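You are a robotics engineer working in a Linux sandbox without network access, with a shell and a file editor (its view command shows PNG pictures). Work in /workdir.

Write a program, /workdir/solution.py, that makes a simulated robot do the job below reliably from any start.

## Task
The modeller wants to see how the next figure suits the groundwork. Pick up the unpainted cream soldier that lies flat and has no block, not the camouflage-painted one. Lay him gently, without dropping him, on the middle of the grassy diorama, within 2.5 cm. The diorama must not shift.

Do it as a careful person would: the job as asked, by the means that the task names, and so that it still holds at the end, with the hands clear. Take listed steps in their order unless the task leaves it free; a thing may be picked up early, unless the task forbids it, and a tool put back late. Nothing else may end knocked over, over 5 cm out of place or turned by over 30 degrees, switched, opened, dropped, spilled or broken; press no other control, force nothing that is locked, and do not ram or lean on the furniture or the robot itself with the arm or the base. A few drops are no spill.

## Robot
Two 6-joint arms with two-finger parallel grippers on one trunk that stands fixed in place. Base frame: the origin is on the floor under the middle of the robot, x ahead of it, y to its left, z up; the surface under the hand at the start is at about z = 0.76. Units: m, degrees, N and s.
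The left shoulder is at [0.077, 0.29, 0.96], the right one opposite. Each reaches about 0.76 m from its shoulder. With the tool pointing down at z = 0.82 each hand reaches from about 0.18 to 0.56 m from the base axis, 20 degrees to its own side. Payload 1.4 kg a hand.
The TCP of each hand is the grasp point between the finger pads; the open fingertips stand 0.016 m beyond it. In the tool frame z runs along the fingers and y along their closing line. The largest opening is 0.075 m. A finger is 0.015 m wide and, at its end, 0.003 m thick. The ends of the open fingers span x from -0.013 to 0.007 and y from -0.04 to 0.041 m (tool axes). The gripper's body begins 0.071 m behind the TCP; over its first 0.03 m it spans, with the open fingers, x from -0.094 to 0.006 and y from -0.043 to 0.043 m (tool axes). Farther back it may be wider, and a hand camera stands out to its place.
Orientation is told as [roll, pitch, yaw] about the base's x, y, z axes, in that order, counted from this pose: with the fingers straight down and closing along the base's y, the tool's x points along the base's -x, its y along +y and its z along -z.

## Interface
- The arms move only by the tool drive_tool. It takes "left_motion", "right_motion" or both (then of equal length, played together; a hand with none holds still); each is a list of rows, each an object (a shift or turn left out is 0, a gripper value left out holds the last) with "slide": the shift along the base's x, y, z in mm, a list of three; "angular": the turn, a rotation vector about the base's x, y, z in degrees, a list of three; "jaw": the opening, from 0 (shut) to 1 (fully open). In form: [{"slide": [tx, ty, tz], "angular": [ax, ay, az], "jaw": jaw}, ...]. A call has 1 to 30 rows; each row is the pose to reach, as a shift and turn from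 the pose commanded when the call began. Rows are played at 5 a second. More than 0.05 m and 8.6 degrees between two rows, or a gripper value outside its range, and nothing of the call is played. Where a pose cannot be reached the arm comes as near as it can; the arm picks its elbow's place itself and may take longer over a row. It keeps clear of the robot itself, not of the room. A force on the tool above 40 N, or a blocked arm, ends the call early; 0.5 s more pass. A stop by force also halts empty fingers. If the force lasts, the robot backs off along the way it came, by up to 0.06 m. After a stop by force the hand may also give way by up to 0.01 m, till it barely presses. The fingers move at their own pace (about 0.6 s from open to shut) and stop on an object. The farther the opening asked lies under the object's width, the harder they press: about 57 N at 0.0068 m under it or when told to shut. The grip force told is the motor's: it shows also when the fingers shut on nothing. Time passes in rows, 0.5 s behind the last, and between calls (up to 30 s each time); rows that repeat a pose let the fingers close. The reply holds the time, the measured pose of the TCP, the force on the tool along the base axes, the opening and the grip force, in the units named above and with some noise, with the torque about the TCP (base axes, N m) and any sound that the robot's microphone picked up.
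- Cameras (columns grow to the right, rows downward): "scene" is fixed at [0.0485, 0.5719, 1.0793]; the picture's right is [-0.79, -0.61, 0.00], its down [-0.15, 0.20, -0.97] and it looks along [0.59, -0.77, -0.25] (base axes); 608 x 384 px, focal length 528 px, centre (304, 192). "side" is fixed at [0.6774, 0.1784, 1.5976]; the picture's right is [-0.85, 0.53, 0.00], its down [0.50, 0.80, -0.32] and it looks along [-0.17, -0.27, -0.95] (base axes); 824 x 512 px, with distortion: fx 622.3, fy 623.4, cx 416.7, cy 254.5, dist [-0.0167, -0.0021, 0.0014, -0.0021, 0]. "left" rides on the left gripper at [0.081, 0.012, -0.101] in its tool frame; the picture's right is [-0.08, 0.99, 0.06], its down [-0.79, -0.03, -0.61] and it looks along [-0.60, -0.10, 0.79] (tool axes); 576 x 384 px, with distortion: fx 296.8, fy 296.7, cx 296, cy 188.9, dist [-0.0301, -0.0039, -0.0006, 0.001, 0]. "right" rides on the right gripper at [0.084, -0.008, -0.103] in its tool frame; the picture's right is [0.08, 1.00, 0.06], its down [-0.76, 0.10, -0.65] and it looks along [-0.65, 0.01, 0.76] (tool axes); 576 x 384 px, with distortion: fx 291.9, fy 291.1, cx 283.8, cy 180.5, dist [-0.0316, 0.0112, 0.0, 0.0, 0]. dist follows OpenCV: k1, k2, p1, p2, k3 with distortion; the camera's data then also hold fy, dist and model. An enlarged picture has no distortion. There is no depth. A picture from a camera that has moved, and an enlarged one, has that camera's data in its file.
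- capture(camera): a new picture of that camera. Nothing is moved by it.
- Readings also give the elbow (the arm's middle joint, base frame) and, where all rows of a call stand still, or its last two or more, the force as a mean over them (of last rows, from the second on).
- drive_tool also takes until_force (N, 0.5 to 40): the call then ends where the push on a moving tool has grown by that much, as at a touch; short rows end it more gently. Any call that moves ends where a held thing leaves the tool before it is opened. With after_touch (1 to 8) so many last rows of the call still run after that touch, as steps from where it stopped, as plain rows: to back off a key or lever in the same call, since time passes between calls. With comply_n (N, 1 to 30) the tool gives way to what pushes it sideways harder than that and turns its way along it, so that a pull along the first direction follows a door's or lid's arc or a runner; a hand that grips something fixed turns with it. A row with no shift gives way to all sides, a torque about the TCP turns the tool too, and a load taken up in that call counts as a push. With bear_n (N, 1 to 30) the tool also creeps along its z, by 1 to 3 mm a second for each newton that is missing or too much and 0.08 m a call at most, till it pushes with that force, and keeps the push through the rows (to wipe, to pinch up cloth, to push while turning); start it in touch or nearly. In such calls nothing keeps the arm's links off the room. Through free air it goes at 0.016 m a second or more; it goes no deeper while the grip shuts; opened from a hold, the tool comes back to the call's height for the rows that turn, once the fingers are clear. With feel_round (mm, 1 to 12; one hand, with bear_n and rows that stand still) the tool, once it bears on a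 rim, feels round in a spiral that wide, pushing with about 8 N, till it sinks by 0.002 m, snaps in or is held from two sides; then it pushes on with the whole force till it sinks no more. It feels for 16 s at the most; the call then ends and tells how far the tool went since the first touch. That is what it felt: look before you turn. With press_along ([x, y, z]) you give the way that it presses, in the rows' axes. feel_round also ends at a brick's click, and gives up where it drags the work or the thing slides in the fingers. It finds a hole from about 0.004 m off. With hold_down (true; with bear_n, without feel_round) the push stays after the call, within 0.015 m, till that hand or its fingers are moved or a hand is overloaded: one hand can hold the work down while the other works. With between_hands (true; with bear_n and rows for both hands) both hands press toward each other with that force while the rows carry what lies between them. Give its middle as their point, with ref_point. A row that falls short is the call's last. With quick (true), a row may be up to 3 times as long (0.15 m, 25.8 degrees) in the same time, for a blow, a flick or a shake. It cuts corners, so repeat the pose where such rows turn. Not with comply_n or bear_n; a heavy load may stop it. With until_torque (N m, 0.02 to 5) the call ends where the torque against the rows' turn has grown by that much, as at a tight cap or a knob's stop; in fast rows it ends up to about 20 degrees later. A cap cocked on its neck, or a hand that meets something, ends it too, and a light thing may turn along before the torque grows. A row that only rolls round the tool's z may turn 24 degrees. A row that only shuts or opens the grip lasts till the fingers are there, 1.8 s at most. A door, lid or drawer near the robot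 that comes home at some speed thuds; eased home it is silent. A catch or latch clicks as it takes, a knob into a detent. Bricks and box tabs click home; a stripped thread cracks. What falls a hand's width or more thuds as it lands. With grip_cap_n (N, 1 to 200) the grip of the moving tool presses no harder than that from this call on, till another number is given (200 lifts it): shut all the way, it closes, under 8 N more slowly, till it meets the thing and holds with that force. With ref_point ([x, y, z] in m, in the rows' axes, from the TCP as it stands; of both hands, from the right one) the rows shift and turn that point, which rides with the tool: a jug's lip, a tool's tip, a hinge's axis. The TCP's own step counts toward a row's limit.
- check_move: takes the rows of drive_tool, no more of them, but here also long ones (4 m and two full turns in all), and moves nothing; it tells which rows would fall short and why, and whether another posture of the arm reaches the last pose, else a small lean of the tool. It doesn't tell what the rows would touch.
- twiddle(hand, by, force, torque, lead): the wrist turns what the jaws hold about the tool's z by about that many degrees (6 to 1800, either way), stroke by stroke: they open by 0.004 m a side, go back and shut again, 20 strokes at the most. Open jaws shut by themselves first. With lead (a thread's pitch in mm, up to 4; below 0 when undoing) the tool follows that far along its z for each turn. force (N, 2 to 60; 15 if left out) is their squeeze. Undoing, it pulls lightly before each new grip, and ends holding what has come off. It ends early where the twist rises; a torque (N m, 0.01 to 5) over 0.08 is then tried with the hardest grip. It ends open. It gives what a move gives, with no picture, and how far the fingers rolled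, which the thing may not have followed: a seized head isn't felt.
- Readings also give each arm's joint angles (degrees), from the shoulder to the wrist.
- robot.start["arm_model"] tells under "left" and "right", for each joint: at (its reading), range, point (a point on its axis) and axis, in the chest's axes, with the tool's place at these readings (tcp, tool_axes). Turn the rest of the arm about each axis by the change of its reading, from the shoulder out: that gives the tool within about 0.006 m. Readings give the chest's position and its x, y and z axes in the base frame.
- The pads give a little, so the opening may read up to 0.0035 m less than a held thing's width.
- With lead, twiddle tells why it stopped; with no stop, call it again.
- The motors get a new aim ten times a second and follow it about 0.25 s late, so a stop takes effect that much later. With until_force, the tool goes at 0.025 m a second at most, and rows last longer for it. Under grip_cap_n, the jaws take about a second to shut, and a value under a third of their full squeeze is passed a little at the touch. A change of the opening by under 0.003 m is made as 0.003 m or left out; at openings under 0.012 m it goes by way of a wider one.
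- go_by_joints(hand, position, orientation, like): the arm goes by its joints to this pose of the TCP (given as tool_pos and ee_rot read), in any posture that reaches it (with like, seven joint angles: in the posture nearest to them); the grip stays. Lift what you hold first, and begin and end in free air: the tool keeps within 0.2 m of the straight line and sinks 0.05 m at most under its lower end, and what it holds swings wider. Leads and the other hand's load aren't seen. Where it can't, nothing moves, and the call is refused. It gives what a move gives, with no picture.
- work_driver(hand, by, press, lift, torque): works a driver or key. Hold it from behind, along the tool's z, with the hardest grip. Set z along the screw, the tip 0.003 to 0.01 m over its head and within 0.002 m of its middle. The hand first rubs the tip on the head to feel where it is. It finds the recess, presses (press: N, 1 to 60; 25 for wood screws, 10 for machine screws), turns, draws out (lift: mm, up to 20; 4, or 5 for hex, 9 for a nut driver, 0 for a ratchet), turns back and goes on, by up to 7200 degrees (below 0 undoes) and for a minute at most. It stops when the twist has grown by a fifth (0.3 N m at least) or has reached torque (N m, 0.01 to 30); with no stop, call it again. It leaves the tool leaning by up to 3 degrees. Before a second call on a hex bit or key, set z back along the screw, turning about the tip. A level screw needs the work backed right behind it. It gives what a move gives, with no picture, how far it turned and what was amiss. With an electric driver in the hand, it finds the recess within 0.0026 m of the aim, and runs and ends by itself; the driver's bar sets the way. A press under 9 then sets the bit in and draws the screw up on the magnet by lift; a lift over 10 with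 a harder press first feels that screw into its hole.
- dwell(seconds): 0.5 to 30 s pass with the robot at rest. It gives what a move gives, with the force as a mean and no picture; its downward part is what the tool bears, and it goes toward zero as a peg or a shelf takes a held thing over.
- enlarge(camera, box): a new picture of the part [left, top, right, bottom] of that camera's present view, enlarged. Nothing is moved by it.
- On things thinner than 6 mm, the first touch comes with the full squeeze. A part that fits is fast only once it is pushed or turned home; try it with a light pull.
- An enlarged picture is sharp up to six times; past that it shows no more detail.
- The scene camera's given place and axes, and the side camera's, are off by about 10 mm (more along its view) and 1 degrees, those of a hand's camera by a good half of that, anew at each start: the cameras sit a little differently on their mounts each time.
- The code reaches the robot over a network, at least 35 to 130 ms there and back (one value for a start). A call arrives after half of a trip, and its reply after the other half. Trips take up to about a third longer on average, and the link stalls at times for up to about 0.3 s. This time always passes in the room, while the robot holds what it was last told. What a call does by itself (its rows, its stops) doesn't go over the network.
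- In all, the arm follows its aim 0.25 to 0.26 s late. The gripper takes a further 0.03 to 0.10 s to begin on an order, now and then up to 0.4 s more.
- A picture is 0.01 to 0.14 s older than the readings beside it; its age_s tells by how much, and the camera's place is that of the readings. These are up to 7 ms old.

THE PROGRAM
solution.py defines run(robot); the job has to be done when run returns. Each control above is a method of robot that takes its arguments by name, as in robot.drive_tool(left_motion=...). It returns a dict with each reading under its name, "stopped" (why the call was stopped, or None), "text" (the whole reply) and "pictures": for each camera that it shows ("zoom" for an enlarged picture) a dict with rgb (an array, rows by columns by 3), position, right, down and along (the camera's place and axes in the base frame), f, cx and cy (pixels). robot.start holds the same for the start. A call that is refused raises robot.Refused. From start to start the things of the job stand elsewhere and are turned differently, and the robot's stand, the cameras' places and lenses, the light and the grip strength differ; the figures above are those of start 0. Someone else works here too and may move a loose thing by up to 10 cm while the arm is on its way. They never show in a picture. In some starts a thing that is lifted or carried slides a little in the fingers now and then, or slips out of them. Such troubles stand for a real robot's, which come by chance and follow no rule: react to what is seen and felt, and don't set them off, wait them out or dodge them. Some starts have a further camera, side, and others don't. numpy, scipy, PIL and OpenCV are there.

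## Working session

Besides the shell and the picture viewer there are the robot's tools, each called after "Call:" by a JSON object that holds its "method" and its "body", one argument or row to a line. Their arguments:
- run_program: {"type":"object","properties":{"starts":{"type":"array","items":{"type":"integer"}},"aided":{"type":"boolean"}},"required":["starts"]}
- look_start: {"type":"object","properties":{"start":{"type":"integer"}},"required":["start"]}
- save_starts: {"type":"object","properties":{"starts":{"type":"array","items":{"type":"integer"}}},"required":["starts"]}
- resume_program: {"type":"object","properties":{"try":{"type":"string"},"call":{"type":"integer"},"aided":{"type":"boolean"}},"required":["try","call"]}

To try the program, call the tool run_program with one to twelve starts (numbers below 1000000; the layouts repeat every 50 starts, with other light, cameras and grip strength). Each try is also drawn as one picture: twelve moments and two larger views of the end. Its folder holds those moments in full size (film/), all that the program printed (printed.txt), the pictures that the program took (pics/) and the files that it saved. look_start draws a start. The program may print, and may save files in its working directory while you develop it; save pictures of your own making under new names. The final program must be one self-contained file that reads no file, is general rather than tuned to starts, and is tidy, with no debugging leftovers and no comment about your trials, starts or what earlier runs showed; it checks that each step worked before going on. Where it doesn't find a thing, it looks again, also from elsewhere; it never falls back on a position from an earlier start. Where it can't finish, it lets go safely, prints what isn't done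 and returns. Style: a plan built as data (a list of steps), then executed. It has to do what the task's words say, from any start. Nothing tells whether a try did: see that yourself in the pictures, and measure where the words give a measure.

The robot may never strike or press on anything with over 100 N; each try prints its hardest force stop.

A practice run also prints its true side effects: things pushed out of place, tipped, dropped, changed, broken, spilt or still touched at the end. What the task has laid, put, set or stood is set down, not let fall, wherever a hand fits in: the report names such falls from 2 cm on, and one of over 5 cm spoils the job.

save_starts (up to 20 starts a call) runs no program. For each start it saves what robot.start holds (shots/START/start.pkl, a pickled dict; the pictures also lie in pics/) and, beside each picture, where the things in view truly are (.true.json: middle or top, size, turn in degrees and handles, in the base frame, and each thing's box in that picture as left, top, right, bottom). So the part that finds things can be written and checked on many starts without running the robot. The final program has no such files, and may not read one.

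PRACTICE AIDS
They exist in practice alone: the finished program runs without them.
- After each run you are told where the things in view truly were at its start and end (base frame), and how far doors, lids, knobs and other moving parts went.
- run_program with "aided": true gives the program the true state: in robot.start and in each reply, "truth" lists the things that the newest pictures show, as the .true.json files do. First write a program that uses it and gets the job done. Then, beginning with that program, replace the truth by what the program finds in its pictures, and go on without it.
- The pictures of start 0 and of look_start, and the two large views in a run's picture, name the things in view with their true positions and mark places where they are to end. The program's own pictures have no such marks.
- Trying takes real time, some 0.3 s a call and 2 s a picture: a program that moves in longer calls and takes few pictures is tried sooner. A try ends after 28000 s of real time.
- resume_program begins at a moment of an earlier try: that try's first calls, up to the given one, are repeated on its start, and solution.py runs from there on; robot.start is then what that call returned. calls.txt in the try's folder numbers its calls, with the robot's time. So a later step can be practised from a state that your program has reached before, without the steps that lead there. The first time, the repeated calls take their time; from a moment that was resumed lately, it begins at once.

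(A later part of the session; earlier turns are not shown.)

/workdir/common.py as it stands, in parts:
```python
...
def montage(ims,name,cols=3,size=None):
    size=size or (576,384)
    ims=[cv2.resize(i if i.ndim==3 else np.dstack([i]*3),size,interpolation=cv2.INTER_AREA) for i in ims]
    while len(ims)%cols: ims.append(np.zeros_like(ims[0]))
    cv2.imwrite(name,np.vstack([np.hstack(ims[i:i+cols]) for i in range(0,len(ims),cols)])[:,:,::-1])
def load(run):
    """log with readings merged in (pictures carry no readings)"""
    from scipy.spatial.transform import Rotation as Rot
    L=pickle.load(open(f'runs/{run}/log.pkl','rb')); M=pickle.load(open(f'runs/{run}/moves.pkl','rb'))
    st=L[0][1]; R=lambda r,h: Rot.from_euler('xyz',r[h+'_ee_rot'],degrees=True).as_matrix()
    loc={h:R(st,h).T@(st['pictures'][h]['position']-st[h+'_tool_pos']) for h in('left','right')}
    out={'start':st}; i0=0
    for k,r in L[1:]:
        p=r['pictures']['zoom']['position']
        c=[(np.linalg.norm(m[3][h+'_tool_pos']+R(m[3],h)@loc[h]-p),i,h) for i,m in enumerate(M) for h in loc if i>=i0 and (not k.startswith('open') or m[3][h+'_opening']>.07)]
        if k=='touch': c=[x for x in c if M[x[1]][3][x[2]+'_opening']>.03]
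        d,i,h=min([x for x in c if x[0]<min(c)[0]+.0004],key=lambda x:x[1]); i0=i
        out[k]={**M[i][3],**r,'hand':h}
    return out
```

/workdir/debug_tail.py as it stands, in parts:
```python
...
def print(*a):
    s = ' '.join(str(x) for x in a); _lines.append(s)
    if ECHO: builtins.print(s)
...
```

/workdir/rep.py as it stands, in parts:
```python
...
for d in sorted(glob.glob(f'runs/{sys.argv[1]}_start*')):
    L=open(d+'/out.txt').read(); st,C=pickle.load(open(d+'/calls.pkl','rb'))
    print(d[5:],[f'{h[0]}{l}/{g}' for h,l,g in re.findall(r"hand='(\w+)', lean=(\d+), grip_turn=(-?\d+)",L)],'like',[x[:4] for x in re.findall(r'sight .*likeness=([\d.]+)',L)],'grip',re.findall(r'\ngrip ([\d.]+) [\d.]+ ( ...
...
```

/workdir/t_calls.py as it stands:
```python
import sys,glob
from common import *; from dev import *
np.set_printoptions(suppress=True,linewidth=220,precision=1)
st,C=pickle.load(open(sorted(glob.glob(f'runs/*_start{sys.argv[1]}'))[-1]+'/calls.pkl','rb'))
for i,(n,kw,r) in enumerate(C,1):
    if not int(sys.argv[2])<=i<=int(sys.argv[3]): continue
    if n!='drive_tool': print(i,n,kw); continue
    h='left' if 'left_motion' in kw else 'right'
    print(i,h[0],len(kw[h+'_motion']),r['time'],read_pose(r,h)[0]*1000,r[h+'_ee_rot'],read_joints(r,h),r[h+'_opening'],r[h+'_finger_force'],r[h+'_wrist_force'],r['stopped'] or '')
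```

Call:
{"method": "run_program", "body": {
  "starts": [200,213,216,220,202,232],
  "aided": true
}}

```text
start 200: the program ran to its end; ended at 334 s after 177 calls; force stops 3, the hardest at 64 N; side effects: none; picture: runs/009_start200/film.png
truly, at the start (base frame, m): unpainted figurine middle [0.657, -0.081, 0.768], turned -93.0 degrees; grassy diorama middle [0.616, 0.11, 0.771], turned 86.0 degrees; decal water dish middle [0.497, -0.368, 0.773], turned -75.0 degrees; sand decal sheet middle [0.638, -0.173, 0.763], its own corners [[0.576, -0.112, 0.763], [0.566, -0.219, 0.763], [0.702, -0.232, 0.763], [0.711, -0.141, 0.763]], 100% lying open; green decal sheet middle [0.664, -0.188, 0.764], its own corners [[0.596, -0.117, 0.765], [0.584, -0.242, 0.765], [0.732, -0.257, 0.764], [0.745, -0.132, 0.764]], 100% lying open; blue paper towel middle [0.669, -0.039, 0.763], its own corners [[0.572, 0.248, 0.763], [0.518, -0.301, 0.763], [0.748, -0.324, 0.763], [0.831, 0.223, 0.763]], 100% lying open; water warmer switch middle [0.511, -0.48, 0.782], turned to -7.0 degrees (shut -7.0, open 7.0)
truly, at the end (base frame, m): unpainted figurine middle [0.623, 0.093, 0.781], turned -120.0 degrees; grassy diorama middle [0.642, 0.097, 0.771], turned 81.0 degrees; decal water dish middle [0.497, -0.368, 0.773], turned -75.0 degrees; sand decal sheet middle [0.638, -0.166, 0.764], its own corners [[0.579, -0.103, 0.763], [0.565, -0.209, 0.763], [0.701, -0.226, 0.763], [0.713, -0.135, 0.765]], 100% lying open; green decal sheet middle [0.663, -0.18, 0.765], its own corners [[0.598, -0.107, 0.765], [0.582, -0.232, 0.765], [0.73, -0.251, 0.764], [0.744, -0.128, 0.779]], 100% lying open; blue paper towel middle [0.671, -0.035, 0.764], its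 own corners [[0.578, 0.249, 0.763], [0.515, -0.289, 0.763], [0.745, -0.319, 0.763], [0.837, 0.22, 0.763]], 100% lying open
truly, parts that move: water warmer switch turns from -7 (shut) to 7 (open) degrees: -7 at the start, -7 to -7 on the way, -7 at the end; tank crew box lid turns from 0 (shut) to 170 (open) degrees: -0 at the start, -0 to -0 on the way, -0 at the end
The touch stopped stopped in row 1 (right hand): the force on the tool passed its limit at 64 N (the readings are from after the stop); the commanded pose is no
Could not yet see him lie on the middle: he is 6.7 cm from the middle and has yet to be laid on it.
The touch stopped stopped in row 1 (left hand): the force on the tool passed its limit at 54 N (the readings are from after the stop); the commanded pose is now
Could not yet grip him at the hips: the fingers met something on their way down.
Could not yet bring the fingers over him: row 6 steps farther than a row can; nothing moved.
Could not yet bring the fingers over him: row 6 steps farther than a row can; nothing moved.
The touch stopped stopped in row 1 (left hand): the force on the tool passed its limit at 40 N (the readings are from after the stop); the commanded pose is now
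The soldier lies 1.0 cm from the middle of the diorama. cpu 115

start 213: the program ran to its end; ended at 214 s after 126 calls; force stops 1, the hardest at 40 N; side effects: none; picture: runs/009_start213/film.png
truly, at the start (base frame, m): unpainted figurine middle [0.593, -0.094, 0.771], turned -92.0 degrees; grassy diorama middle [0.615, 0.128, 0.774], turned -84.0 degrees; red round paint brush middle [0.586, 0.301, 0.766], turned -4.0 degrees; blue mop dusting brush middle [0.588, 0.326, 0.767], turned -4.0 degrees; black flat pigment brush middle [0.59, 0.351, 0.766], turned -5.0 degrees; blue paper towel middle [0.604, -0.052, 0.766], its own corners [[0.501, 0.233, 0.766], [0.458, -0.317, 0.766], [0.689, -0.335, 0.766], [0.761, 0.213, 0.766]], 100% lying open; decal water dish middle [0.456, -0.384, 0.776], turned -102.0 degrees; sand decal sheet middle [0.575, -0.187, 0.767], its own corners [[0.513, -0.127, 0.767], [0.504, -0.234, 0.767], [0.641, -0.244, 0.767], [0.648, -0.153, 0.767]], 100% lying open; yellow liner brush middle [0.602, 0.408, 0.765], turned -14.0 degrees; green decal sheet middle [0.602, -0.201, 0.767], its own corners [[0.532, -0.132, 0.768], [0.523, -0.257, 0.768], [0.672, -0.269, 0.768], [0.681, -0.143, 0.768]], 100% lying open; green craft mat middle [0.684, -0.031, 0.764], turned -94.0 degrees; camouflaged figurine middle [0.676, -0.122, 0.798], turned -134.0 degrees; dark earth jar lid middle [0.763, 0.008, 0.803], turned -87.0 degrees; water warmer switch middle [0.455, -0.497, 0.785], turned to -7.0 degrees (shut -7.0, open 7.0); dark earth pigment jar middle [0.765, 0.008, 0.782], turned -87.0 degrees
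truly, at the end (base frame, m): unpainted figurine middle [0.619, 0.124, 0.785], turned -113.0 degrees; grassy diorama middle [0.624, 0.13, 0.774], turned -84.0 degrees; sand decal sheet middle [0.577, -0.174, 0.767], its own corners [[0.518, -0.111, 0.767], [0.504, -0.217, 0.767], [0.64, -0.235, 0.767], [0.651, -0.145, 0.777]], 100% lying open; green decal sheet middle [0.601, -0.189, 0.769], its own corners [[0.537, -0.115, 0.768], [0.519, -0.24, 0.768], [0.667, -0.261, 0.768], [0.682, -0.139, 0.79]], 100% lying open; decal water dish middle [0.456, -0.384, 0.776], turned -102.0 degrees; blue paper towel middle [0.606, -0.045, 0.768], its own corners [[0.507, 0.237, 0.766], [0.452, -0.293, 0.766], [0.681, -0.328, 0.766], [0.766, 0.211, 0.766]], 98% lying open; camouflaged figurine middle [0.675, -0.121, 0.798], turned -135.0 degrees; red round paint brush middle [0.586, 0.301, 0.766], turned -4.0 degrees; tank crew box lid middle [0.75, -0.166, 0.879], turned to -0.0 degrees (shut 0.0, open 170.0)
truly, parts that move: water warmer switch turns from -7 (shut) to 7 (open) degrees: -7 at the start, -7 to -7 on the way, -7 at the end; tank crew box lid turns from 0 (shut) to 170 (open) degrees: -0 at the start, -0 to -0 on the way, -0 at the end
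Could not yet see him lie on the middle: he is 1.8 cm from the middle and has yet to be laid on it.
The touch stopped stopped in row 1 (left hand): the force on the tool passed its limit at 40 N (the readings are from after the stop); the commanded pose is now
The soldier lies 0.8 cm from the middle of the diorama. cpu 57

start 216: the program ran to its end; ended at 412 s after 227 calls; force stops 0; side effects: none; picture: runs/009_start216/film.png
truly, at the start (base frame, m): unpainted figurine middle [0.585, -0.103, 0.769], turned -83.0 degrees; grassy diorama middle [0.577, 0.117, 0.771], turned -88.0 degrees; sand decal sheet middle [0.581, -0.198, 0.764], its own corners [[0.511, -0.148, 0.764], [0.518, -0.254, 0.764], [0.654, -0.245, 0.764], [0.649, -0.154, 0.764]], 100% lying open; blue paper towel middle [0.59, -0.06, 0.764], its own corners [[0.448, 0.207, 0.764], [0.484, -0.343, 0.764], [0.715, -0.328, 0.764], [0.708, 0.224, 0.764]], 100% lying open; green decal sheet middle [0.609, -0.208, 0.764], its own corners [[0.531, -0.149, 0.765], [0.539, -0.275, 0.765], [0.688, -0.265, 0.765], [0.68, -0.14, 0.765]], 100% lying open; red round paint brush middle [0.523, 0.286, 0.763], turned 4.0 degrees; decal water dish middle [0.471, -0.417, 0.774], turned -117.0 degrees; blue mop dusting brush middle [0.521, 0.311, 0.765], turned 4.0 degrees; black flat pigment brush middle [0.519, 0.336, 0.764], turned 3.0 degrees; yellow liner brush middle [0.499, 0.361, 0.763], turned 3.0 degrees; camouflaged figurine middle [0.672, -0.119, 0.795], turned -126.0 degrees; green craft mat middle [0.666, -0.028, 0.762], turned -86.0 degrees
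truly, at the end (base frame, m): unpainted figurine middle [0.546, -0.019, 0.781], turned -131.0 degrees; grassy diorama middle [0.578, 0.107, 0.771], turned -85.0 degrees; decal water dish middle [0.471, -0.417, 0.774], turned -117.0 degrees; sand decal sheet middle [0.581, -0.197, 0.764], its own corners [[0.511, -0.147, 0.764], [0.517, -0.253, 0.764], [0.654, -0.245, 0.764], [0.649, -0.153, 0.764]], 100% lying open; red round paint brush middle [0.523, 0.286, 0.763], turned 4.0 degrees; green decal sheet middle [0.609, -0.207, 0.764], its own corners [[0.531, -0.148, 0.766], [0.538, -0.273, 0.765], [0.688, -0.265, 0.765], [0.68, -0.139, 0.765]], 100% lying open; blue mop dusting brush middle [0.521, 0.311, 0.765], turned 4.0 degrees; black flat pigment brush middle [0.519, 0.336, 0.764], turned 3.0 degrees; yellow liner brush middle [0.499, 0.361, 0.763], turned 3.0 degrees; blue paper towel middle [0.591, -0.06, 0.764], its own corners [[0.451, 0.208, 0.764], [0.483, -0.342, 0.764], [0.714, -0.328, 0.764], [0.711, 0.223, 0.764]], 100% lying open; mixing cup middle [0.609, -0.437, 0.779], turned -115.0 degrees; camouflaged figurine middle [0.672, -0.119, 0.795], turned -126.0 degrees
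truly, parts that move: right turret hatch turns from 0 (shut) to 110 (open) degrees: -0 at the start, -0 to -0 on the way, -0 at the end; tank turret turns from 0 (shut) to 90 (open) degrees: -0 at the start, -0 to -0 on the way, -0 at the end; tank crew box lid turns from 0 (shut) to 170 (open) degrees: -0 at the start, -0 to -0 on the way, -0 at the end; left turret hatch turns from 0 (shut) to 110 (open) degrees: -0 at the start, -0 to -0 on the way, -0 at the end
Could not yet see him lie on the middle: he is 9.8 cm from the middle and has yet to be laid on it.
Could not yet grip him at the hips: the fingers met something on their way down.
Could not yet grip him at the hips: the fingers met something on their way down.
Could not yet let go: row 7 steps farther than a row can; nothing moved.
Could not yet grip him at the hips: the fingers met something on their way down.
Could not yet grip him at the hips: the fingers shut on nothing.
Could not yet let go: row 8 steps farther than a row can; nothing moved.
Could not yet find the cream soldier: the cream soldier is not to be seen from here.
Could not yet find the cream soldier: the cream soldier is not to be seen from here.
Could not yet find the cream soldier: the cream soldier is not to be seen from here.
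Could not yet find the cream soldier: the cream soldier is not to be seen from here.
Could not yet find the cream soldier: the cream soldier is not to be seen from here.
Not done: survey the bench; find the diorama; find the cream soldier; choose the hand and its way; bring the fingers over him; grip him at the hips; lift him; c cpu 178

start 220: the program ran to its end; ended at 119 s after 65 calls; force stops 1, the hardest at 40 N; side effects: none; picture: runs/009_start220/film.png
truly, at the start (base frame, m): unpainted figurine middle [0.504, -0.164, 0.763], turned -94.0 degrees; grassy diorama middle [0.481, 0.022, 0.766], turned -118.0 degrees; water warmer switch middle [0.351, -0.561, 0.777], turned to -7.0 degrees (shut -7.0, open 7.0); decal water dish middle [0.398, -0.456, 0.768], turned -104.0 degrees; water warmer middle [0.397, -0.592, 0.765], turned -97.0 degrees; red round paint brush middle [0.513, 0.231, 0.758], turned -6.0 degrees; blue paper towel middle [0.517, -0.122, 0.758], its own corners [[0.425, 0.166, 0.758], [0.361, -0.382, 0.758], [0.591, -0.409, 0.758], [0.684, 0.136, 0.758]], 100% lying open; blue mop dusting brush middle [0.516, 0.255, 0.759], turned -7.0 degrees; black flat pigment brush middle [0.518, 0.28, 0.758], turned -8.0 degrees; green craft mat middle [0.597, -0.105, 0.756], turned -97.0 degrees; mixing cup middle [0.522, -0.454, 0.773], turned -88.0 degrees; yellow liner brush middle [0.528, 0.322, 0.757], turned -20.0 degrees; camouflaged figurine middle [0.587, -0.195, 0.79], turned -136.0 degrees; sand decal sheet middle [0.483, -0.256, 0.759], its own corners [[0.423, -0.194, 0.759], [0.41, -0.3, 0.759], [0.547, -0.316, 0.759], [0.557, -0.225, 0.759]], 100% lying open; square beech plinth middle [0.422,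 -0.738, 0.766], turned -129.0 degrees; dark earth jar lid middle [0.678, -0.069, 0.795], turned -90.0 degrees
truly, at the end (base frame, m): unpainted figurine middle [0.48, 0.021, 0.776], turned -58.0 degrees; grassy diorama middle [0.482, 0.023, 0.766], turned -118.0 degrees; blue paper towel middle [0.516, -0.121, 0.759], its own corners [[0.425, 0.166, 0.758], [0.359, -0.377, 0.758], [0.588, -0.408, 0.758], [0.684, 0.136, 0.758]], 100% lying open; sand decal sheet middle [0.482, -0.254, 0.759], its own corners [[0.423, -0.191, 0.759], [0.409, -0.296, 0.759], [0.545, -0.314, 0.759], [0.557, -0.224, 0.759]], 100% lying open; green decal sheet middle [0.508, -0.269, 0.759], its own corners [[0.443, -0.196, 0.76], [0.426, -0.321, 0.76], [0.574, -0.34, 0.759], [0.591, -0.216, 0.761]], 100% lying open; camouflaged figurine middle [0.586, -0.194, 0.79], turned -136.0 degrees; tank crew box lid middle [0.658, -0.243, 0.871], turned to -0.0 degrees (shut 0.0, open 170.0); green craft mat middle [0.597, -0.105, 0.756], turned -97.0 degrees; red round paint brush middle [0.513, 0.231, 0.758], turned -6.0 degrees; black flat pigment brush middle [0.518, 0.28, 0.758], turned -8.0 degrees; blue mop dusting brush middle [0.516, 0.255, 0.759], turned -7.0 degrees; rust jar lid middle [0.662, -0.154, 0.795], turned -95.0 degrees; tank crew box middle [0.66, -0.243, 0.815], turned -111.0 degrees; dry mud jar lid middle [0.671, -0.115, 0.795], turned -100.0 degrees; yellow liner brush middle [0.528, 0.322, 0.757], turned -20.0 degrees; rust pigment jar middle [0.663, -0.154, 0.774], turned -95.0 degrees
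truly, parts that move: water warmer switch turns from -7 (shut) to 7 (open) degrees: -7 at the start, -7 to -7 on the way, -7 at the end; tank crew box lid turns from 0 (shut) to 170 (open) degrees: -0 at the start, -0 to -0 on the way, -0 at the end
The touch stopped stopped in row 1 (right hand): the force on the tool passed its limit at 40 N (the readings are from after the stop); the commanded pose is no
The soldier lies 0.4 cm from the middle of the diorama. cpu 38

start 202: the program ran to its end; ended at 122 s after 66 calls; force stops 0; side effects: none; picture: runs/009_start202/film.png
truly, at the start (base frame, m): unpainted figurine middle [0.553, -0.01, 0.763], turned -81.0 degrees; grassy diorama middle [0.494, 0.21, 0.766], turned 137.0 degrees; red round paint brush middle [0.449, 0.374, 0.758], turned 7.0 degrees; sand decal sheet middle [0.553, -0.105, 0.759], its own corners [[0.481, -0.058, 0.759], [0.493, -0.164, 0.759], [0.629, -0.149, 0.759], [0.619, -0.058, 0.759]], 100% lying open; blue mop dusting brush middle [0.469, 0.401, 0.759], turned 6.0 degrees; black flat pigment brush middle [0.466, 0.426, 0.758], turned 5.0 degrees; green decal sheet middle [0.582, -0.113, 0.759], its own corners [[0.501, -0.059, 0.76], [0.515, -0.184, 0.76], [0.664, -0.167, 0.76], [0.649, -0.042, 0.76]], 100% lying open; blue paper towel middle [0.556, 0.033, 0.758], its own corners [[0.401, 0.293, 0.758], [0.463, -0.255, 0.758], [0.693, -0.229, 0.758], [0.66, 0.323, 0.758]], 100% lying open; decal water dish middle [0.47, -0.33, 0.768], turned -57.0 degrees; yellow liner brush middle [0.405, 0.468, 0.757], turned -8.0 degrees; camouflaged figurine middle [0.64, -0.022, 0.79], turned -123.0 degrees; green craft mat middle [0.63, 0.069, 0.756], turned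 -84.0 degrees; dark earth jar lid middle [0.701, 0.122, 0.795], turned -77.0 degrees; mixing cup middle [0.603, -0.329, 0.773], turned -124.0 degrees; dark earth pigment jar middle [0.702, 0.122, 0.774], turned -77.0 degrees; softener cap middle [0.725, 0.194, 0.806], turned -81.0 degrees
truly, at the end (base frame, m): unpainted figurine middle [0.498, 0.204, 0.777], turned -107.0 degrees; grassy diorama middle [0.496, 0.211, 0.766], turned 137.0 degrees; sand decal sheet middle [0.551, -0.093, 0.759], its own corners [[0.481, -0.043, 0.759], [0.488, -0.149, 0.759], [0.625, -0.14, 0.759], [0.619, -0.049, 0.761]], 100% lying open; decal water dish middle [0.47, -0.33, 0.768], turned -57.0 degrees; green decal sheet middle [0.579, -0.104, 0.76], its own corners [[0.501, -0.045, 0.76], [0.509, -0.17, 0.76], [0.658, -0.161, 0.759], [0.648, -0.037, 0.777]], 100% lying open; red round paint brush middle [0.449, 0.374, 0.758], turned 7.0 degrees; blue paper towel middle [0.555, 0.039, 0.76], its own corners [[0.402, 0.294, 0.758], [0.454, -0.237, 0.758], [0.685, -0.223, 0.758], [0.661, 0.323, 0.758]], 99% lying open; camouflaged figurine middle [0.638, -0.02, 0.79], turned -125.0 degrees; blue mop dusting brush middle [0.469, 0.401, 0.759], turned 6.0 degrees; black flat pigment brush middle [0.466, 0.426, 0.758], turned 5.0 degrees; yellow liner brush middle [0.405, 0.468, 0.757], turned -8.0 degrees; tank crew box lid middle [0.721, -0.051, 0.865], turned to -0.0 degrees (shut 0.0, open 170.0); mixing cup middle [0.603, -0.329, 0.773], turned -124.0 degrees; water warmer switch middle [0.494, -0.432, 0.777], turned to -7.0 degrees (shut -7.0, open 7.0)
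truly, parts that move: water warmer switch turns from -7 (shut) to 7 (open) degrees: -7 at the start, -7 to -7 on the way, -7 at the end; tank crew box lid turns from 0 (shut) to 170 (open) degrees: -0 at the start, -0 to -0 on the way, -0 at the end
The soldier lies 0.9 cm from the middle of the diorama. cpu 37

start 232: the program ran to its end; ended at 185 s after 94 calls; force stops 0; side effects: none; picture: runs/009_start232/film.png
truly, at the start (base frame, m): unpainted figurine middle [0.584, -0.041, 0.773], turned -84.0 degrees; grassy diorama middle [0.529, 0.182, 0.777], turned 70.0 degrees; water warmer switch middle [0.501, -0.458, 0.787], turned to -7.0 degrees (shut -7.0, open 7.0); water warmer middle [0.552, -0.48, 0.775], turned -87.0 degrees; decal water dish middle [0.542, -0.363, 0.779], turned -44.0 degrees; red round paint brush middle [0.524, 0.35, 0.768], turned 4.0 degrees; black flat pigment brush middle [0.485, 0.42, 0.769], turned -1.0 degrees; blue mop dusting brush middle [0.523, 0.375, 0.77], turned 3.0 degrees; square beech plinth middle [0.624, -0.61, 0.777], turned -61.0 degrees; sanding block middle [0.536, -0.736, 0.781], turned 3.0 degrees; mixing cup middle [0.648, -0.363, 0.784], turned -131.0 degrees; yellow liner brush middle [0.489, 0.472, 0.768], turned -12.0 degrees; blue paper towel middle [0.589, 0.003, 0.769], its own corners [[0.449, 0.271, 0.769], [0.481, -0.28, 0.769], [0.712, -0.267, 0.769], [0.709, 0.286, 0.769]], 100% lying open; wooden stirrer middle [0.689, -0.347, 0.766], turned -75.0 degrees; right turret hatch middle [0.573, 0.522, 0.834], turned to -0.0 degrees (shut 0.0, open 110.0); primer spray can middle [0.61, -0.807, 0.825], turned -87.0 degrees
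truly, at the end (base frame, m): unpainted figurine middle [0.534, 0.182, 0.788], turned -123.0 degrees; grassy diorama middle [0.53, 0.182, 0.777], turned 70.0 degrees; sand decal sheet middle [0.579, -0.135, 0.769], its own corners [[0.509, -0.084, 0.769], [0.515, -0.191, 0.769], [0.652, -0.183, 0.769], [0.647, -0.092, 0.769]], 100% lying open; green decal sheet middle [0.607, -0.145, 0.77], its own corners [[0.529, -0.086, 0.771], [0.536, -0.211, 0.771], [0.686, -0.203, 0.77], [0.678, -0.078, 0.77]], 100% lying open; blue paper towel middle [0.589, 0.003, 0.769], its own corners [[0.449, 0.271, 0.769], [0.481, -0.28, 0.769], [0.712, -0.267, 0.769], [0.709, 0.286, 0.769]], 100% lying open; decal water dish middle [0.542, -0.363, 0.779], turned -44.0 degrees; red round paint brush middle [0.524, 0.35, 0.768], turned 4.0 degrees; camouflaged figurine middle [0.671, -0.057, 0.8], turned -126.0 degrees; black flat pigment brush middle [0.485, 0.42, 0.769], turned -1.0 degrees; blue mop dusting brush middle [0.523, 0.375, 0.77], turned 3.0 degrees; tank crew box lid middle [0.75, -0.091, 0.882], turned to -0.0 degrees (shut 0.0, open 170.0); water warmer switch middle [0.501, -0.458, 0.787], turned to -7.0 degrees (shut -7.0, open 7.0)
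truly, parts that move: water warmer switch turns from -7 (shut) to 7 (open) degrees: -7 at the start, -7 to -7 on the way, -7 at the end; right turret hatch turns from 0 (shut) to 110 (open) degrees: -0 at the start, -0 to -0 on the way, -0 at the end; tank turret turns from 0 (shut) to 90 (open) degrees: -0 at the start, -0 to -0 on the way, -0 at the end; left turret hatch turns from 0 (shut) to 110 (open) degrees: -0 at the start, -0 to -0 on the way, -0 at the end; tank crew box lid turns from 0 (shut) to 170 (open) degrees: -0 at the start, -0 to -0 on the way, -0 at the end
Could not yet grip him at the hips: the fingers met something on their way down.
The soldier lies 1.0 cm from the middle of the diorama. cpu 59
```

```bash
cd /workdir && python rep.py 009 | cut -c1-700; grep -v -E "decal|^-- (find|survey|match)|^offset|^guess|^diorama|^survey" runs/009_start202/out.txt | cut -c1-170 | sed 's/unpainted figurine/fig/'
```

```text
009_start200 ['r39/0', 'l28/0', 'l28/-10', 'l28/-10', 'l32/-10'] like ['0.87', '0.86', '0.87', '0.84', '0.86', '0.85', '0.86', '0.83', '0.83', '0.83', '0.84'] grip [('0.0085', '[-0.001   0.0002  0.001 ]'), ('0.0129', '[-0.0004 -0.0007 -0.0044]')] overs 2 t(-2.2,12.8) t(-8.3,10.1) release [  5. -13. -22.] release [ 0. -5. -5.] off [-19.  -4.] moved {'grassy diorama': [26.0, -13.0, 0.0], 'sand decal sheet': [0.0, 7.0, 1.0], 'green decal sheet': [-1.0, 8.0, 1.0], 'blue paper towel': [2.0, 4.0, 1.0]}
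009_start202 ['l28/-10'] like ['0.82', '0.82'] grip [('0.0068', '[-0.0015  0.0003  0.0026]')] overs 1 t(-0.5,12.8) t(0.2,10.8) release [ -4. -12. -12.] off [ 2. -7.] moved {'grassy diorama': [2.0, 1.0, 0.0], 'sand decal sheet': [-2.0, 12.0, 0.0], 'green decal sheet': [-3.0, 9.0, 1.0], 'blue paper towel': [-1.0, 6.0, 2.0], 'camouflaged figurine': [-2.0, 2.0, 0.0]}
009_start213 ['l42/-30', 'l24/0'] like ['0.84', '0.79', '0.77', '0.89', '0.87', '0.87'] grip [('0.0062', '[-0.0008 -0.0008  0.0012]'), ('0.0122', '[-0.001   0.0034  0.0036]')] overs 2 t(-2.3,13.8) t(-2.2,13.3) t(-0.5,8.) release [ -4. -14.  -9.] release [-1. -3. -4.] off [-5. -6.] moved {'grassy diorama': [9.0, 2.0, 0.0], 'blue paper towel': [2.0, 7.0, 2.0], 'sand decal sheet': [2.0, 13.0, 0.0], 'green decal sheet': [-1.0, 12.0, 2.0]}
009_start216 ['r28/0', 'l24/0', 'l20/-10', 'l24/0', 'l24/0'] like ['0.83', '0.84', '0.84', '0.83', '0.84', '0.83', '0.84', '0.83', '0.80', '0.79'] grip [('0.0136', '[ 0.0009 -0.0006  0.0018]'), ('0.0004', '[-0.0039  0.0015  0.0026]')] overs 1 t(-1.5,13.) t(-0.7,12.9) t(6.4,17.6) t(8.7,20.2) t(8.3,19.4) t(3.3,18.6) release [ 0. -1.  0.] off [ -32. -126.] moved {'grassy diorama': [1.0, -10.0, 0.0]}
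009_start220 ['r20/0'] like ['0.81', '0.81'] grip [('0.0144', '[0.001  0.0005 0.002 ]')] overs 2 t(-1.7,11.6) release [ 1.  0. -2.] off [-2. -2.] moved {'grassy diorama': [1.0, 1.0, 0.0], 'sand decal sheet': [-1.0, 2.0, 0.0], 'green decal sheet': [-1.0, 2.0, 0.0]}
009_start232 ['l39/-10', 'l39/-10'] like ['0.83', '0.85', '0.83', '0.83', '0.84', '0.83'] grip [('0.0137', '[-0.0006  0.001   0.0003]')] overs 1 t(24.8,11.7) t(-3.5,12.1) t(4.7,13.6) release [ 0.  1. -3.] off [4. 0.] moved {'grassy diorama': [1.0, 0.0, 0.0]}
-- choose the hand and its way
Route(hand='left', lean=28, grip_turn=-10.0, spot=array([-0.,  0., -0.]), yaw=-11.945361527201989)
-- bring the fingers over him
sight Soldier(hips=array([ 0.5643, -0.0076,  0.758 ]), yaw=6.88674915808351, face=1, size=1.0372547022053265, likeness=0.8270131597821164) tip [0.525  0.0162 0.8514]
sight Soldier(hips=array([ 0.565 , -0.0069,  0.758 ]), yaw=6.473459016172228, face=1, size=1.0435692551085407, likeness=0.8278276104482816) tip [ 0.5595 -0.0064  0.7956]
-- grip him at the hips
touch gap, lag [[34.4 29.7 25.5 24.9 21.2 18.2 14.4  7.5  5.4  2.5  1.8  0.7 -0.5 -0.5 -0.6 -0.5]
 [ 5.6  5.   4.8  8.1  8.4  9.4  9.6  6.8  8.1  6.8  7.6  8.   8.3  9.8 11.2 12.8]]
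   TRUTH 39 fig [0.559, -0.001, 0.775] -27.0 96 by [0.006 0.009 0.012]
   TRUTH 39 blue paper towel [0.555, 0.038, 0.76] None None by [-0.001  0.005  0.002]
   TRUTH 39 camouflaged figurine [0.639, -0.02, 0.79] -125.0 2 by [-0.001  0.002  0.   ]
grip 0.0068 9.4 [-0.0015  0.0003  0.0026]
-- lift him
   TRUTH 40 fig [0.559, -0.001, 0.807] -26.0 96 by [0.    0.    0.032]
   TRUTH 40 blue paper towel [0.554, 0.039, 0.76] None None by [-0.001  0.001  0.   ]
   TRUTH 40 camouflaged figurine [0.638, -0.02, 0.79] -125.0 1 by [-0.001  0.     0.   ]
-- carry him over the diorama
   TRUTH 41 fig [0.494, 0.217, 0.809] -36.0 96 by [-0.065  0.218  0.002]
over [-0.0007  0.003  -0.0017] 0.0068
-- lay him down
   TRUTH 43 fig [0.496, 0.217, 0.809] -38.0 96 by [0.002 0.    0.   ]
   TRUTH 44 fig [0.498, 0.217, 0.809] -41.0 95 by [0.002 0.    0.   ]
   TRUTH 45 fig [0.497, 0.217, 0.807] -41.0 95 by [-0.001  0.    -0.002]
   TRUTH 46 fig [0.497, 0.217, 0.804] -40.0 95 by [ 0.     0.    -0.003]
   TRUTH 47 fig [0.499, 0.216, 0.801] -42.0 95 by [ 0.002 -0.001 -0.003]
   TRUTH 48 fig [0.498, 0.217, 0.797] -42.0 95 by [-0.001  0.001 -0.004]
   TRUTH 49 fig [0.498, 0.217, 0.792] -41.0 95 by [ 0.     0.    -0.005]
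   TRUTH 50 fig [0.498, 0.217, 0.79] -41.0 95 by [ 0.     0.    -0.002]
   TRUTH 51 fig [0.499, 0.216, 0.79] -42.0 95 by [ 0.001 -0.001  0.   ]
   TRUTH 52 fig [0.501, 0.216, 0.791] -46.0 94 by [0.002 0.    0.001]
   TRUTH 52 blue paper towel [0.555, 0.039, 0.76] None None by [0.001 0.    0.   ]
   TRUTH 53 fig [0.502, 0.216, 0.79] -48.0 94 by [ 0.001  0.    -0.001]
   TRUTH 53 grassy diorama [0.495, 0.21, 0.766] 137.0 0 by [0.001 0.    0.   ]
   TRUTH 55 fig [0.502, 0.216, 0.789] -48.0 94 by [ 0.     0.    -0.001]
touch gap, lag [[20.4 20.4 19.9 18.2 14.7 12.2  7.7  3.   1.4  0.5  1.6  0.4  0.2  0.2]
 [-5.5 -1.6  1.8  4.1  4.6  6.1  5.7  4.8  4.8  5.3  7.8  8.   9.4 10.8]]
   TRUTH 57 fig [0.498, 0.204, 0.777] -107.0 94 by [-0.004 -0.012 -0.012]
   TRUTH 57 grassy diorama [0.496, 0.211, 0.766] 137.0 0 by [0.001 0.001 0.   ]
-- take the hand away
-- see him lie on the middle
The soldier lies 0.9 cm from the middle of the diorama.
```

```bash
cd /workdir && ls runs/009_start202/film runs/009_start202/pics | head -50 | tr '\n' ' '; cat > t_pics.py <<'E'
import sys,glob
from common import *
ims=[]
for a in sys.argv[1:]:
    s,ks=a.split(':')
    st,C=pickle.load(open(sorted(glob.glob(f'runs/*_start{s}'))[-1]+'/calls.pkl','rb'))
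    E=[i for i,c in enumerate(C,1) if c[0]=='enlarge']; print(s,E)
    for k in ks.split(','):
        i=E[int(k)]; im=C[i-1][2]['pictures']['zoom']['rgb'][::-1,::-1].copy(); cv2.putText(im,f'{s}:{i}',(5,25),0,.8,(255,0,255),2); ims.append(im)
montage(ims,'v/a.png',3,(480,320))
E
python t_pics.py 202:9,10,11 213:9,10,12
```

```text
runs/009_start202/film: 00_0s.png 01_18s.png 02_25s.png 03_48s.png 04_54s.png 05_64s.png 06_70s.png 07_82s.png 08_88s.png 09_100s.png 10_107s.png 11_122s.png  runs/009_start202/pics: 000_left.json 000_left.png 000_right.json 000_right.png 000_scene.json 000_scene.png 000_side.json 000_side.png 004_zoom.json 004_zoom.png 006_zoom.json 006_zoom.png 010_zoom.json 010_zoom.png 012_zoom.json 012_zoom.png 016_zoom.json 016_zoom.png 017_zoom.json 017_zoom.png 018_zoom.json 018_zoom.png 019_zoom.json 019_zoom.png 024_zoom.json 024_zoom.png 028_zoom.json 028_zoom.png 052_zoom.json 052_zoom.png 078_zoom.json 078_zoom.png 079_zoom.json 079_zoom.png 080_zoom.json 202 [3, 5, 8, 10, 13, 14, 15, 16, 19, 22, 42, 63, 64, 65, 66]
213 [3, 5, 8, 10, 13, 14, 15, 16, 19, 22, 24, 45, 69, 70, 71, 72, 75, 78, 80, 101, 123, 124, 125, 126]
```

View /workdir/v/a.png

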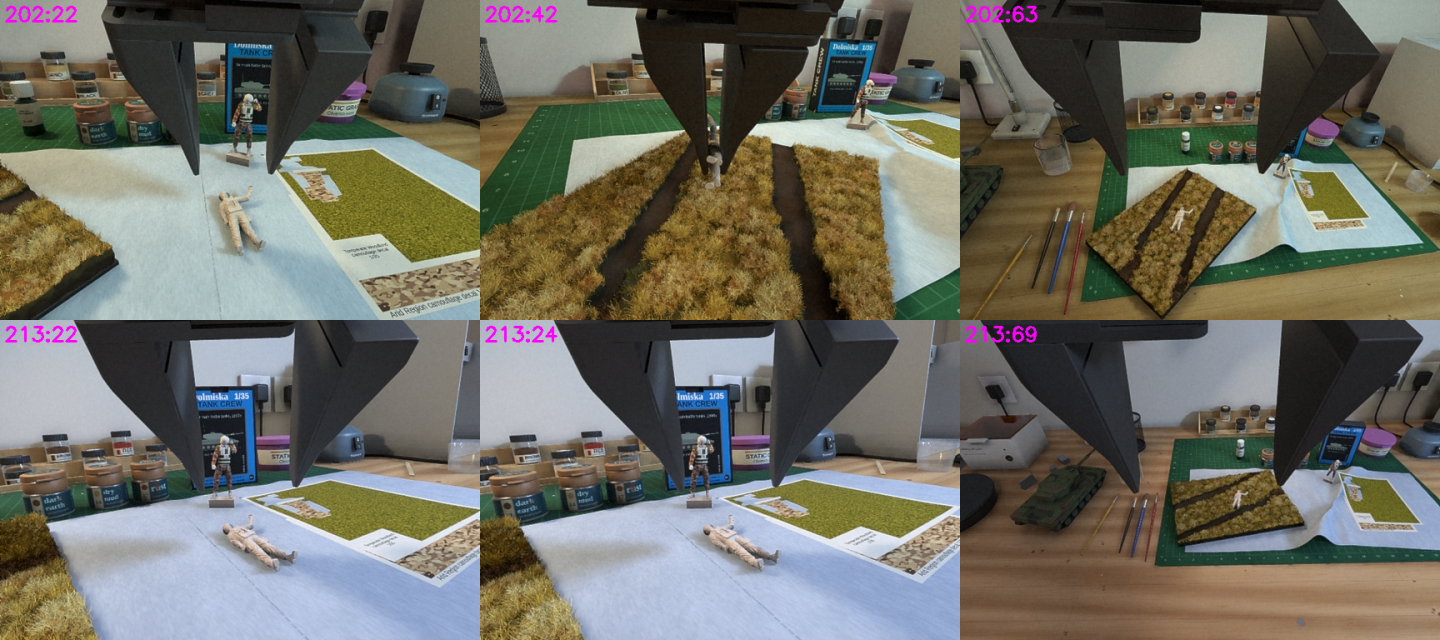

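```bash
cd /workdir && grep -E "^diorama|^survey|^over|^Route|grassy" runs/009_start216/out.txt | cut -c1-150 | head -12; grep -A1 "touch stopped" runs/009_start2{00,13,20}/out.txt | sed 's/.*limit at//; s/(the readings.*one//; s/runs.*txt-//'; python t_calls.py 200 1 200 | grep -B2 "passed" | cut -c1-150;  python t_calls.py 220 1 200 | grep -B2 "passed" | cut -c1-150; python t_pics.py 216:4,5,11
```

```text
survey ties 196
diorama left Diorama(middle=array([0.5805, 0.1195, 0.7727]), yaw=91.90521017529261) [ 1.    0.76 -0.9 ]
Route(hand='right', lean=28, grip_turn=0.0, spot=array([-0.03, -0.09,  0.  ]), yaw=10.0)
over [ 0.0019 -0.0036  0.0002] 0.0136
   TRUTH 54 grassy diorama [0.577, 0.118, 0.771] -87.0 0 by [0.    0.001 0.   ]
   TRUTH 55 grassy diorama [0.577, 0.117, 0.771] -87.0 0 by [ 0.    -0.001  0.   ]
   TRUTH 56 grassy diorama [0.577, 0.116, 0.771] -87.0 0 by [ 0.    -0.001  0.   ]
survey ties 157
diorama left Diorama(middle=array([0.577 , 0.1181, 0.7732]), yaw=92.35296144112655) [ 0.99  0.71 -0.88]
Route(hand='left', lean=24, grip_turn=0.0, spot=array([-0.,  0., -0.]), yaw=-19.720735541516635)
   TRUTH 84 grassy diorama [0.579, 0.118, 0.771] -88.0 0 by [0.002 0.002 0.   ]
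survey ties 171
 64 N  [[24.7 25.5 22.6 22.1 17.2 14.5 11.7  5.3  3.4  1.5  8.7]
 [ 0.8  5.7  6.8 10.3  9.4 10.7 11.9  9.5  9.1  8.7 17.6]]
--
 54 N  [[ 28.6  13.9  11.2   9.3   3.6   1.4   0.8   1.2  -0.1]
 [  1.  -10.   -8.7  -6.6  -8.3  -9.   -8.1  -6.2  -6. ]]
--
 40 N  [[ 12.1  12.1  11.6  10.   10.    9.2   6.8   6.2   4.3   4.8   4.7]
 [-23.  -18.8 -15.3 -12.9  -8.9  -5.6  -4.   -1.9  -1.6   0.5   2. ]]
--
 40 N  [[33.3 32.  24.4 24.4 22.4 15.1 11.4  5.7  5.2  1.9  1.5  1.3  1.5  0.1  1.7 -0.6  1.8]
 [ 5.6  8.3  4.6  8.7 10.8  7.5  7.7  6.   7.2  5.3  6.5  7.8  9.7  9.7 12.9 12.2 16.3]]
--
 40 N  [[23.4 21.8 18.9 15.5 11.4  8.   4.   1.8  2.8  1.8]
 [ 5.   7.4  8.5  9.1  9.   9.6  9.5  8.8 11.4 11.9]]
51 r 1 86.1 [580.6  53.  785.4] [-2.2, -41.4, 14.0] [ 37.8  66.   50.5  25.3 107.5  18.5] 0.0061 18.2 [1.4, 1.4, 1.9] 
52 r 1 86.9 [586.4  57.  792.8] [-1.4, -43.1, 13.4] [ 37.8  65.8  50.1  24.1 107.8  18.5] 0.0061 18.8 [-2.4, -1.2, 1.7] 
53 r 1 87.8 [588.7  58.3 794.5] [-1.2, -43.9, 13.2] [ 37.9  65.6  50.4  23.2 108.   18.5] 0.0061 18.2 [0.7, 0.2, 1.8] stopped in row 1 (right hand): t
--
76 l 1 139.6 [587.9  48.  783.3] [-0.7, -28.6, 14.0] [ 28.3  70.9  35.5  51.2 108.3  38.6] 0.0371 0.1 [4.9, -4.3, -1.3] 
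77 l 1 140.4 [588.7  47.8 782.1] [-0.8, -28.8, 14.1] [ 28.3  71.   35.7  50.7 108.3  38.6] 0.0371 0.1 [6.8, -3.5, -0.6] 
78 l 1 141.3 [593.   45.7 791.4] [-1.6, -29.9, 14.5] [ 28.4  70.1  35.7  50.3 108.6  38.5] 0.0371 0.1 [-2.2, 0.7, 0.9] stopped in row 1 (left hand): t
--
163 l 1 303.2 [631.5 101.  781.4] [1.3, -34.6, -19.5] [19.6 62.7 55.3 27.4 91.4  0.1] 0.0126 14.2 [-2.0, 0.6, 2.2] 
164 l 1 304.0 [632.9 100.5 781.3] [1.3, -34.9, -19.5] [19.6 62.7 55.3 27.1 91.4  0.1] 0.0126 13.8 [-0.2, 0.4, 1.5] 
165 l 1 304.9 [633.4  99.  781.2] [1.3, -35.4, -19.5] [19.7 62.6 55.8 26.3 91.4  0.2] 0.0126 13.5 [4.7, -2.4, 0.0] stopped in row 1 (left hand): the f
53 r 1 88.5 [477.8  39.5 780.9] [-0.7, -22.8, 40.5] [39.3 56.7 63.  37.5 90.2 -1.2] 0.0144 11.1 [0.4, -0.5, 2.2] 
54 r 1 89.3 [478.1  39.4 779.9] [-0.7, -22.8, 40.5] [39.3 56.8 63.1 37.3 90.2 -1.2] 0.0144 11.4 [1.8, 0.6, 2.3] 
55 r 1 90.2 [478.6  39.8 779.8] [-0.7, -23.1, 40.5] [39.3 56.7 63.3 36.9 90.2 -1.2] 0.0144 10.7 [-1.5, -2.5, 0.6] stopped in row 1 (right hand): the f
216 [3, 5, 8, 10, 13, 14, 15, 16, 19, 22, 42, 62, 63, 64, 65, 68, 71, 91, 92, 93, 94, 97, 100, 117, 118, 119, 120, 123, 126, 146, 147, 148, 149, 152, 155, 176, 177, 178, 179, 180, 181, 182, 183, 188, 189, 190, 191, 192, 193, 194, 195, 198, 199, 200, 201, 202, 203, 204, 205, 208, 209, 210, 211, 212, 213, 214, 215, 218, 219, 220, 221, 222, 223, 224, 225]
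```

View /workdir/v/a.png

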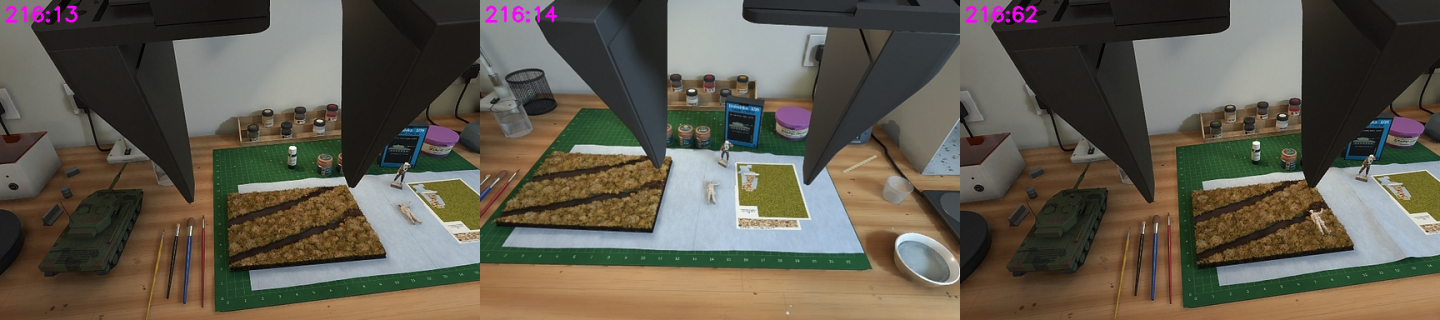

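```bash
cd /workdir && grep -A1 "^touch gap" runs/009_start216/out.txt | sed 's/touch gap, lag//' | grep -v '^--' | awk '{n=NF; s=""; for(i=(n>10?n-10:1);i<=n;i++) s=s" "$i; print s}'; for s in 200 213 216 220 232; do echo $s $(grep "grassy" runs/009_start$s/out.txt | sed 's/.*TRUTH \([0-9]*\).*\] \(.*\) by/\1 (\2)/; s/0\.00//g; s/  */ /g' | tr '\n' ';'); done; grep -E "figurine|touch gap" runs/009_start232/out.txt | tail -9 | cut -c1-150
```

```text
 18.7 15.5 10.8 7.7 4.2 2.5 -0. -1.1 -1.3 -1.4 -1.5]
 9.4 8.7 9.6 9.8 9.6 8.5 8.9 10.2 11.6 13. ]]
 18.9 14.5 10.8 5.9 1.7 1.4 0.7 0.2 -0.2 0.3 -0.7]
 9.5 9.1 9.4 8.5 6.2 7.4 8.3 9.3 10.4 12.4 12.9]]
 25.7 22.9 18.7 12.1 10.2 6.5 2.7 2.6 -0. -1.3 6.4]
 8.5 9.7 9.5 6.9 9. 9.3 7.9 9.3 8.2 8.4 17.6]]
 23.8 23. 19.1 14.2 9.9 6.7 3.5 -1.2 -1.8 -2.1 8.7]
 6.7 9.8 9.9 9. 8.7 9.5 9. 5.9 6.8 8. 20.2]]
 25.3 19.7 18. 12.9 9. 6.4 3.4 3. -0.7 -1.1 8.3]
 8. 6.4 8.7 7.6 7.7 9.1 8.5 9.6 7.4 8.5 19.4]]
 14.1 9.6 2.9 2.3 1.8 1.1 -0.7 -1.1 -2.5 -2.7 3.3]
 9.5 9. 6.3 7.2 8.2 9. 8.8 9.9 9.9 11.2 18.6]]
200 51 (86.0 0) [1 0. 0. ];52 (82.0 0) [ 0.012 -1 0. ];53 (80.0 0) [ 9 -0.01 0. ];78 (84.0 0) [-1 2 0. ];80 (82.0 0) [ 2 -3 0. ];153 (81.0 0) [-1 0. 0. ];162 (81.0 0) [1 0. 0. ];164 (81.0 0) [1 0. 0. ];165 (81.0 0) [2 0. 0. ];166 (81.0 0) [ 0. -1 0. ];
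213 58 (-84.0 0) [1 0. 0. ];59 (-84.0 0) [1 0. 0. ];60 (-84.0 0) [ 0. -1 0. ];63 (-84.0 0) [1 2 0. ];92 (-84.0 0) [1 0. 0. ];94 (-84.0 0) [1 0. 0. ];95 (-84.0 0) [1 1 0. ];96 (-84.0 0) [1 0. 0. ];97 (-84.0 0) [2 0. 0. ];98 (-84.0 0) [-1 0. 0. ];112 (-84.0 0) [1 0. 0. ];115 (-84.0 0) [1 0. 0. ];116 (-84.0 0) [-1 0. 0. ];
216 54 (-87.0 0) [0. 1 0. ];55 (-87.0 0) [ 0. -1 0. ];56 (-87.0 0) [ 0. -1 0. ];84 (-88.0 0) [2 2 0. ];113 (-86.0 0) [-2 -3 0. ];139 (-85.0 0) [ 0. -2 0. ];171 (-85.0 0) [ 1 -6 0. ];
220 53 (-118.0 0) [1 0. 0. ];55 (-118.0 0) [0. 1 0. ];
232 80 (70.0 0) [1 0. 0. ];84 (70.0 0) [ 0. 0. -1];85 (70.0 0) [0. 0. 1];
   TRUTH 75 unpainted figurine [0.528, 0.181, 0.798] -102.0 91 by [ 0.     0.001 -0.005]
   TRUTH 76 unpainted figurine [0.529, 0.18, 0.795] -102.0 91 by [ 0.001 -0.001 -0.003]
   TRUTH 77 unpainted figurine [0.529, 0.18, 0.791] -102.0 91 by [ 0.     0.    -0.004]
   TRUTH 78 unpainted figurine [0.529, 0.18, 0.788] -102.0 91 by [ 0.     0.    -0.003]
   TRUTH 79 unpainted figurine [0.53, 0.18, 0.788] -103.0 89 by [0.001 0.    0.   ]
   TRUTH 80 unpainted figurine [0.531, 0.18, 0.788] -122.0 91 by [0.001 0.    0.   ]
   TRUTH 81 unpainted figurine [0.534, 0.181, 0.791] -119.0 88 by [0.003 0.001 0.003]
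touch gap, lag [[23.4 23.6 22.2 22.4 18.6 13.5 11.   6.   3.9  3.4  3.   4.7  4.7  4.7]
   TRUTH 85 unpainted figurine [0.534, 0.182, 0.788] -123.0 90 by [ 0.     0.001 -0.003]
```

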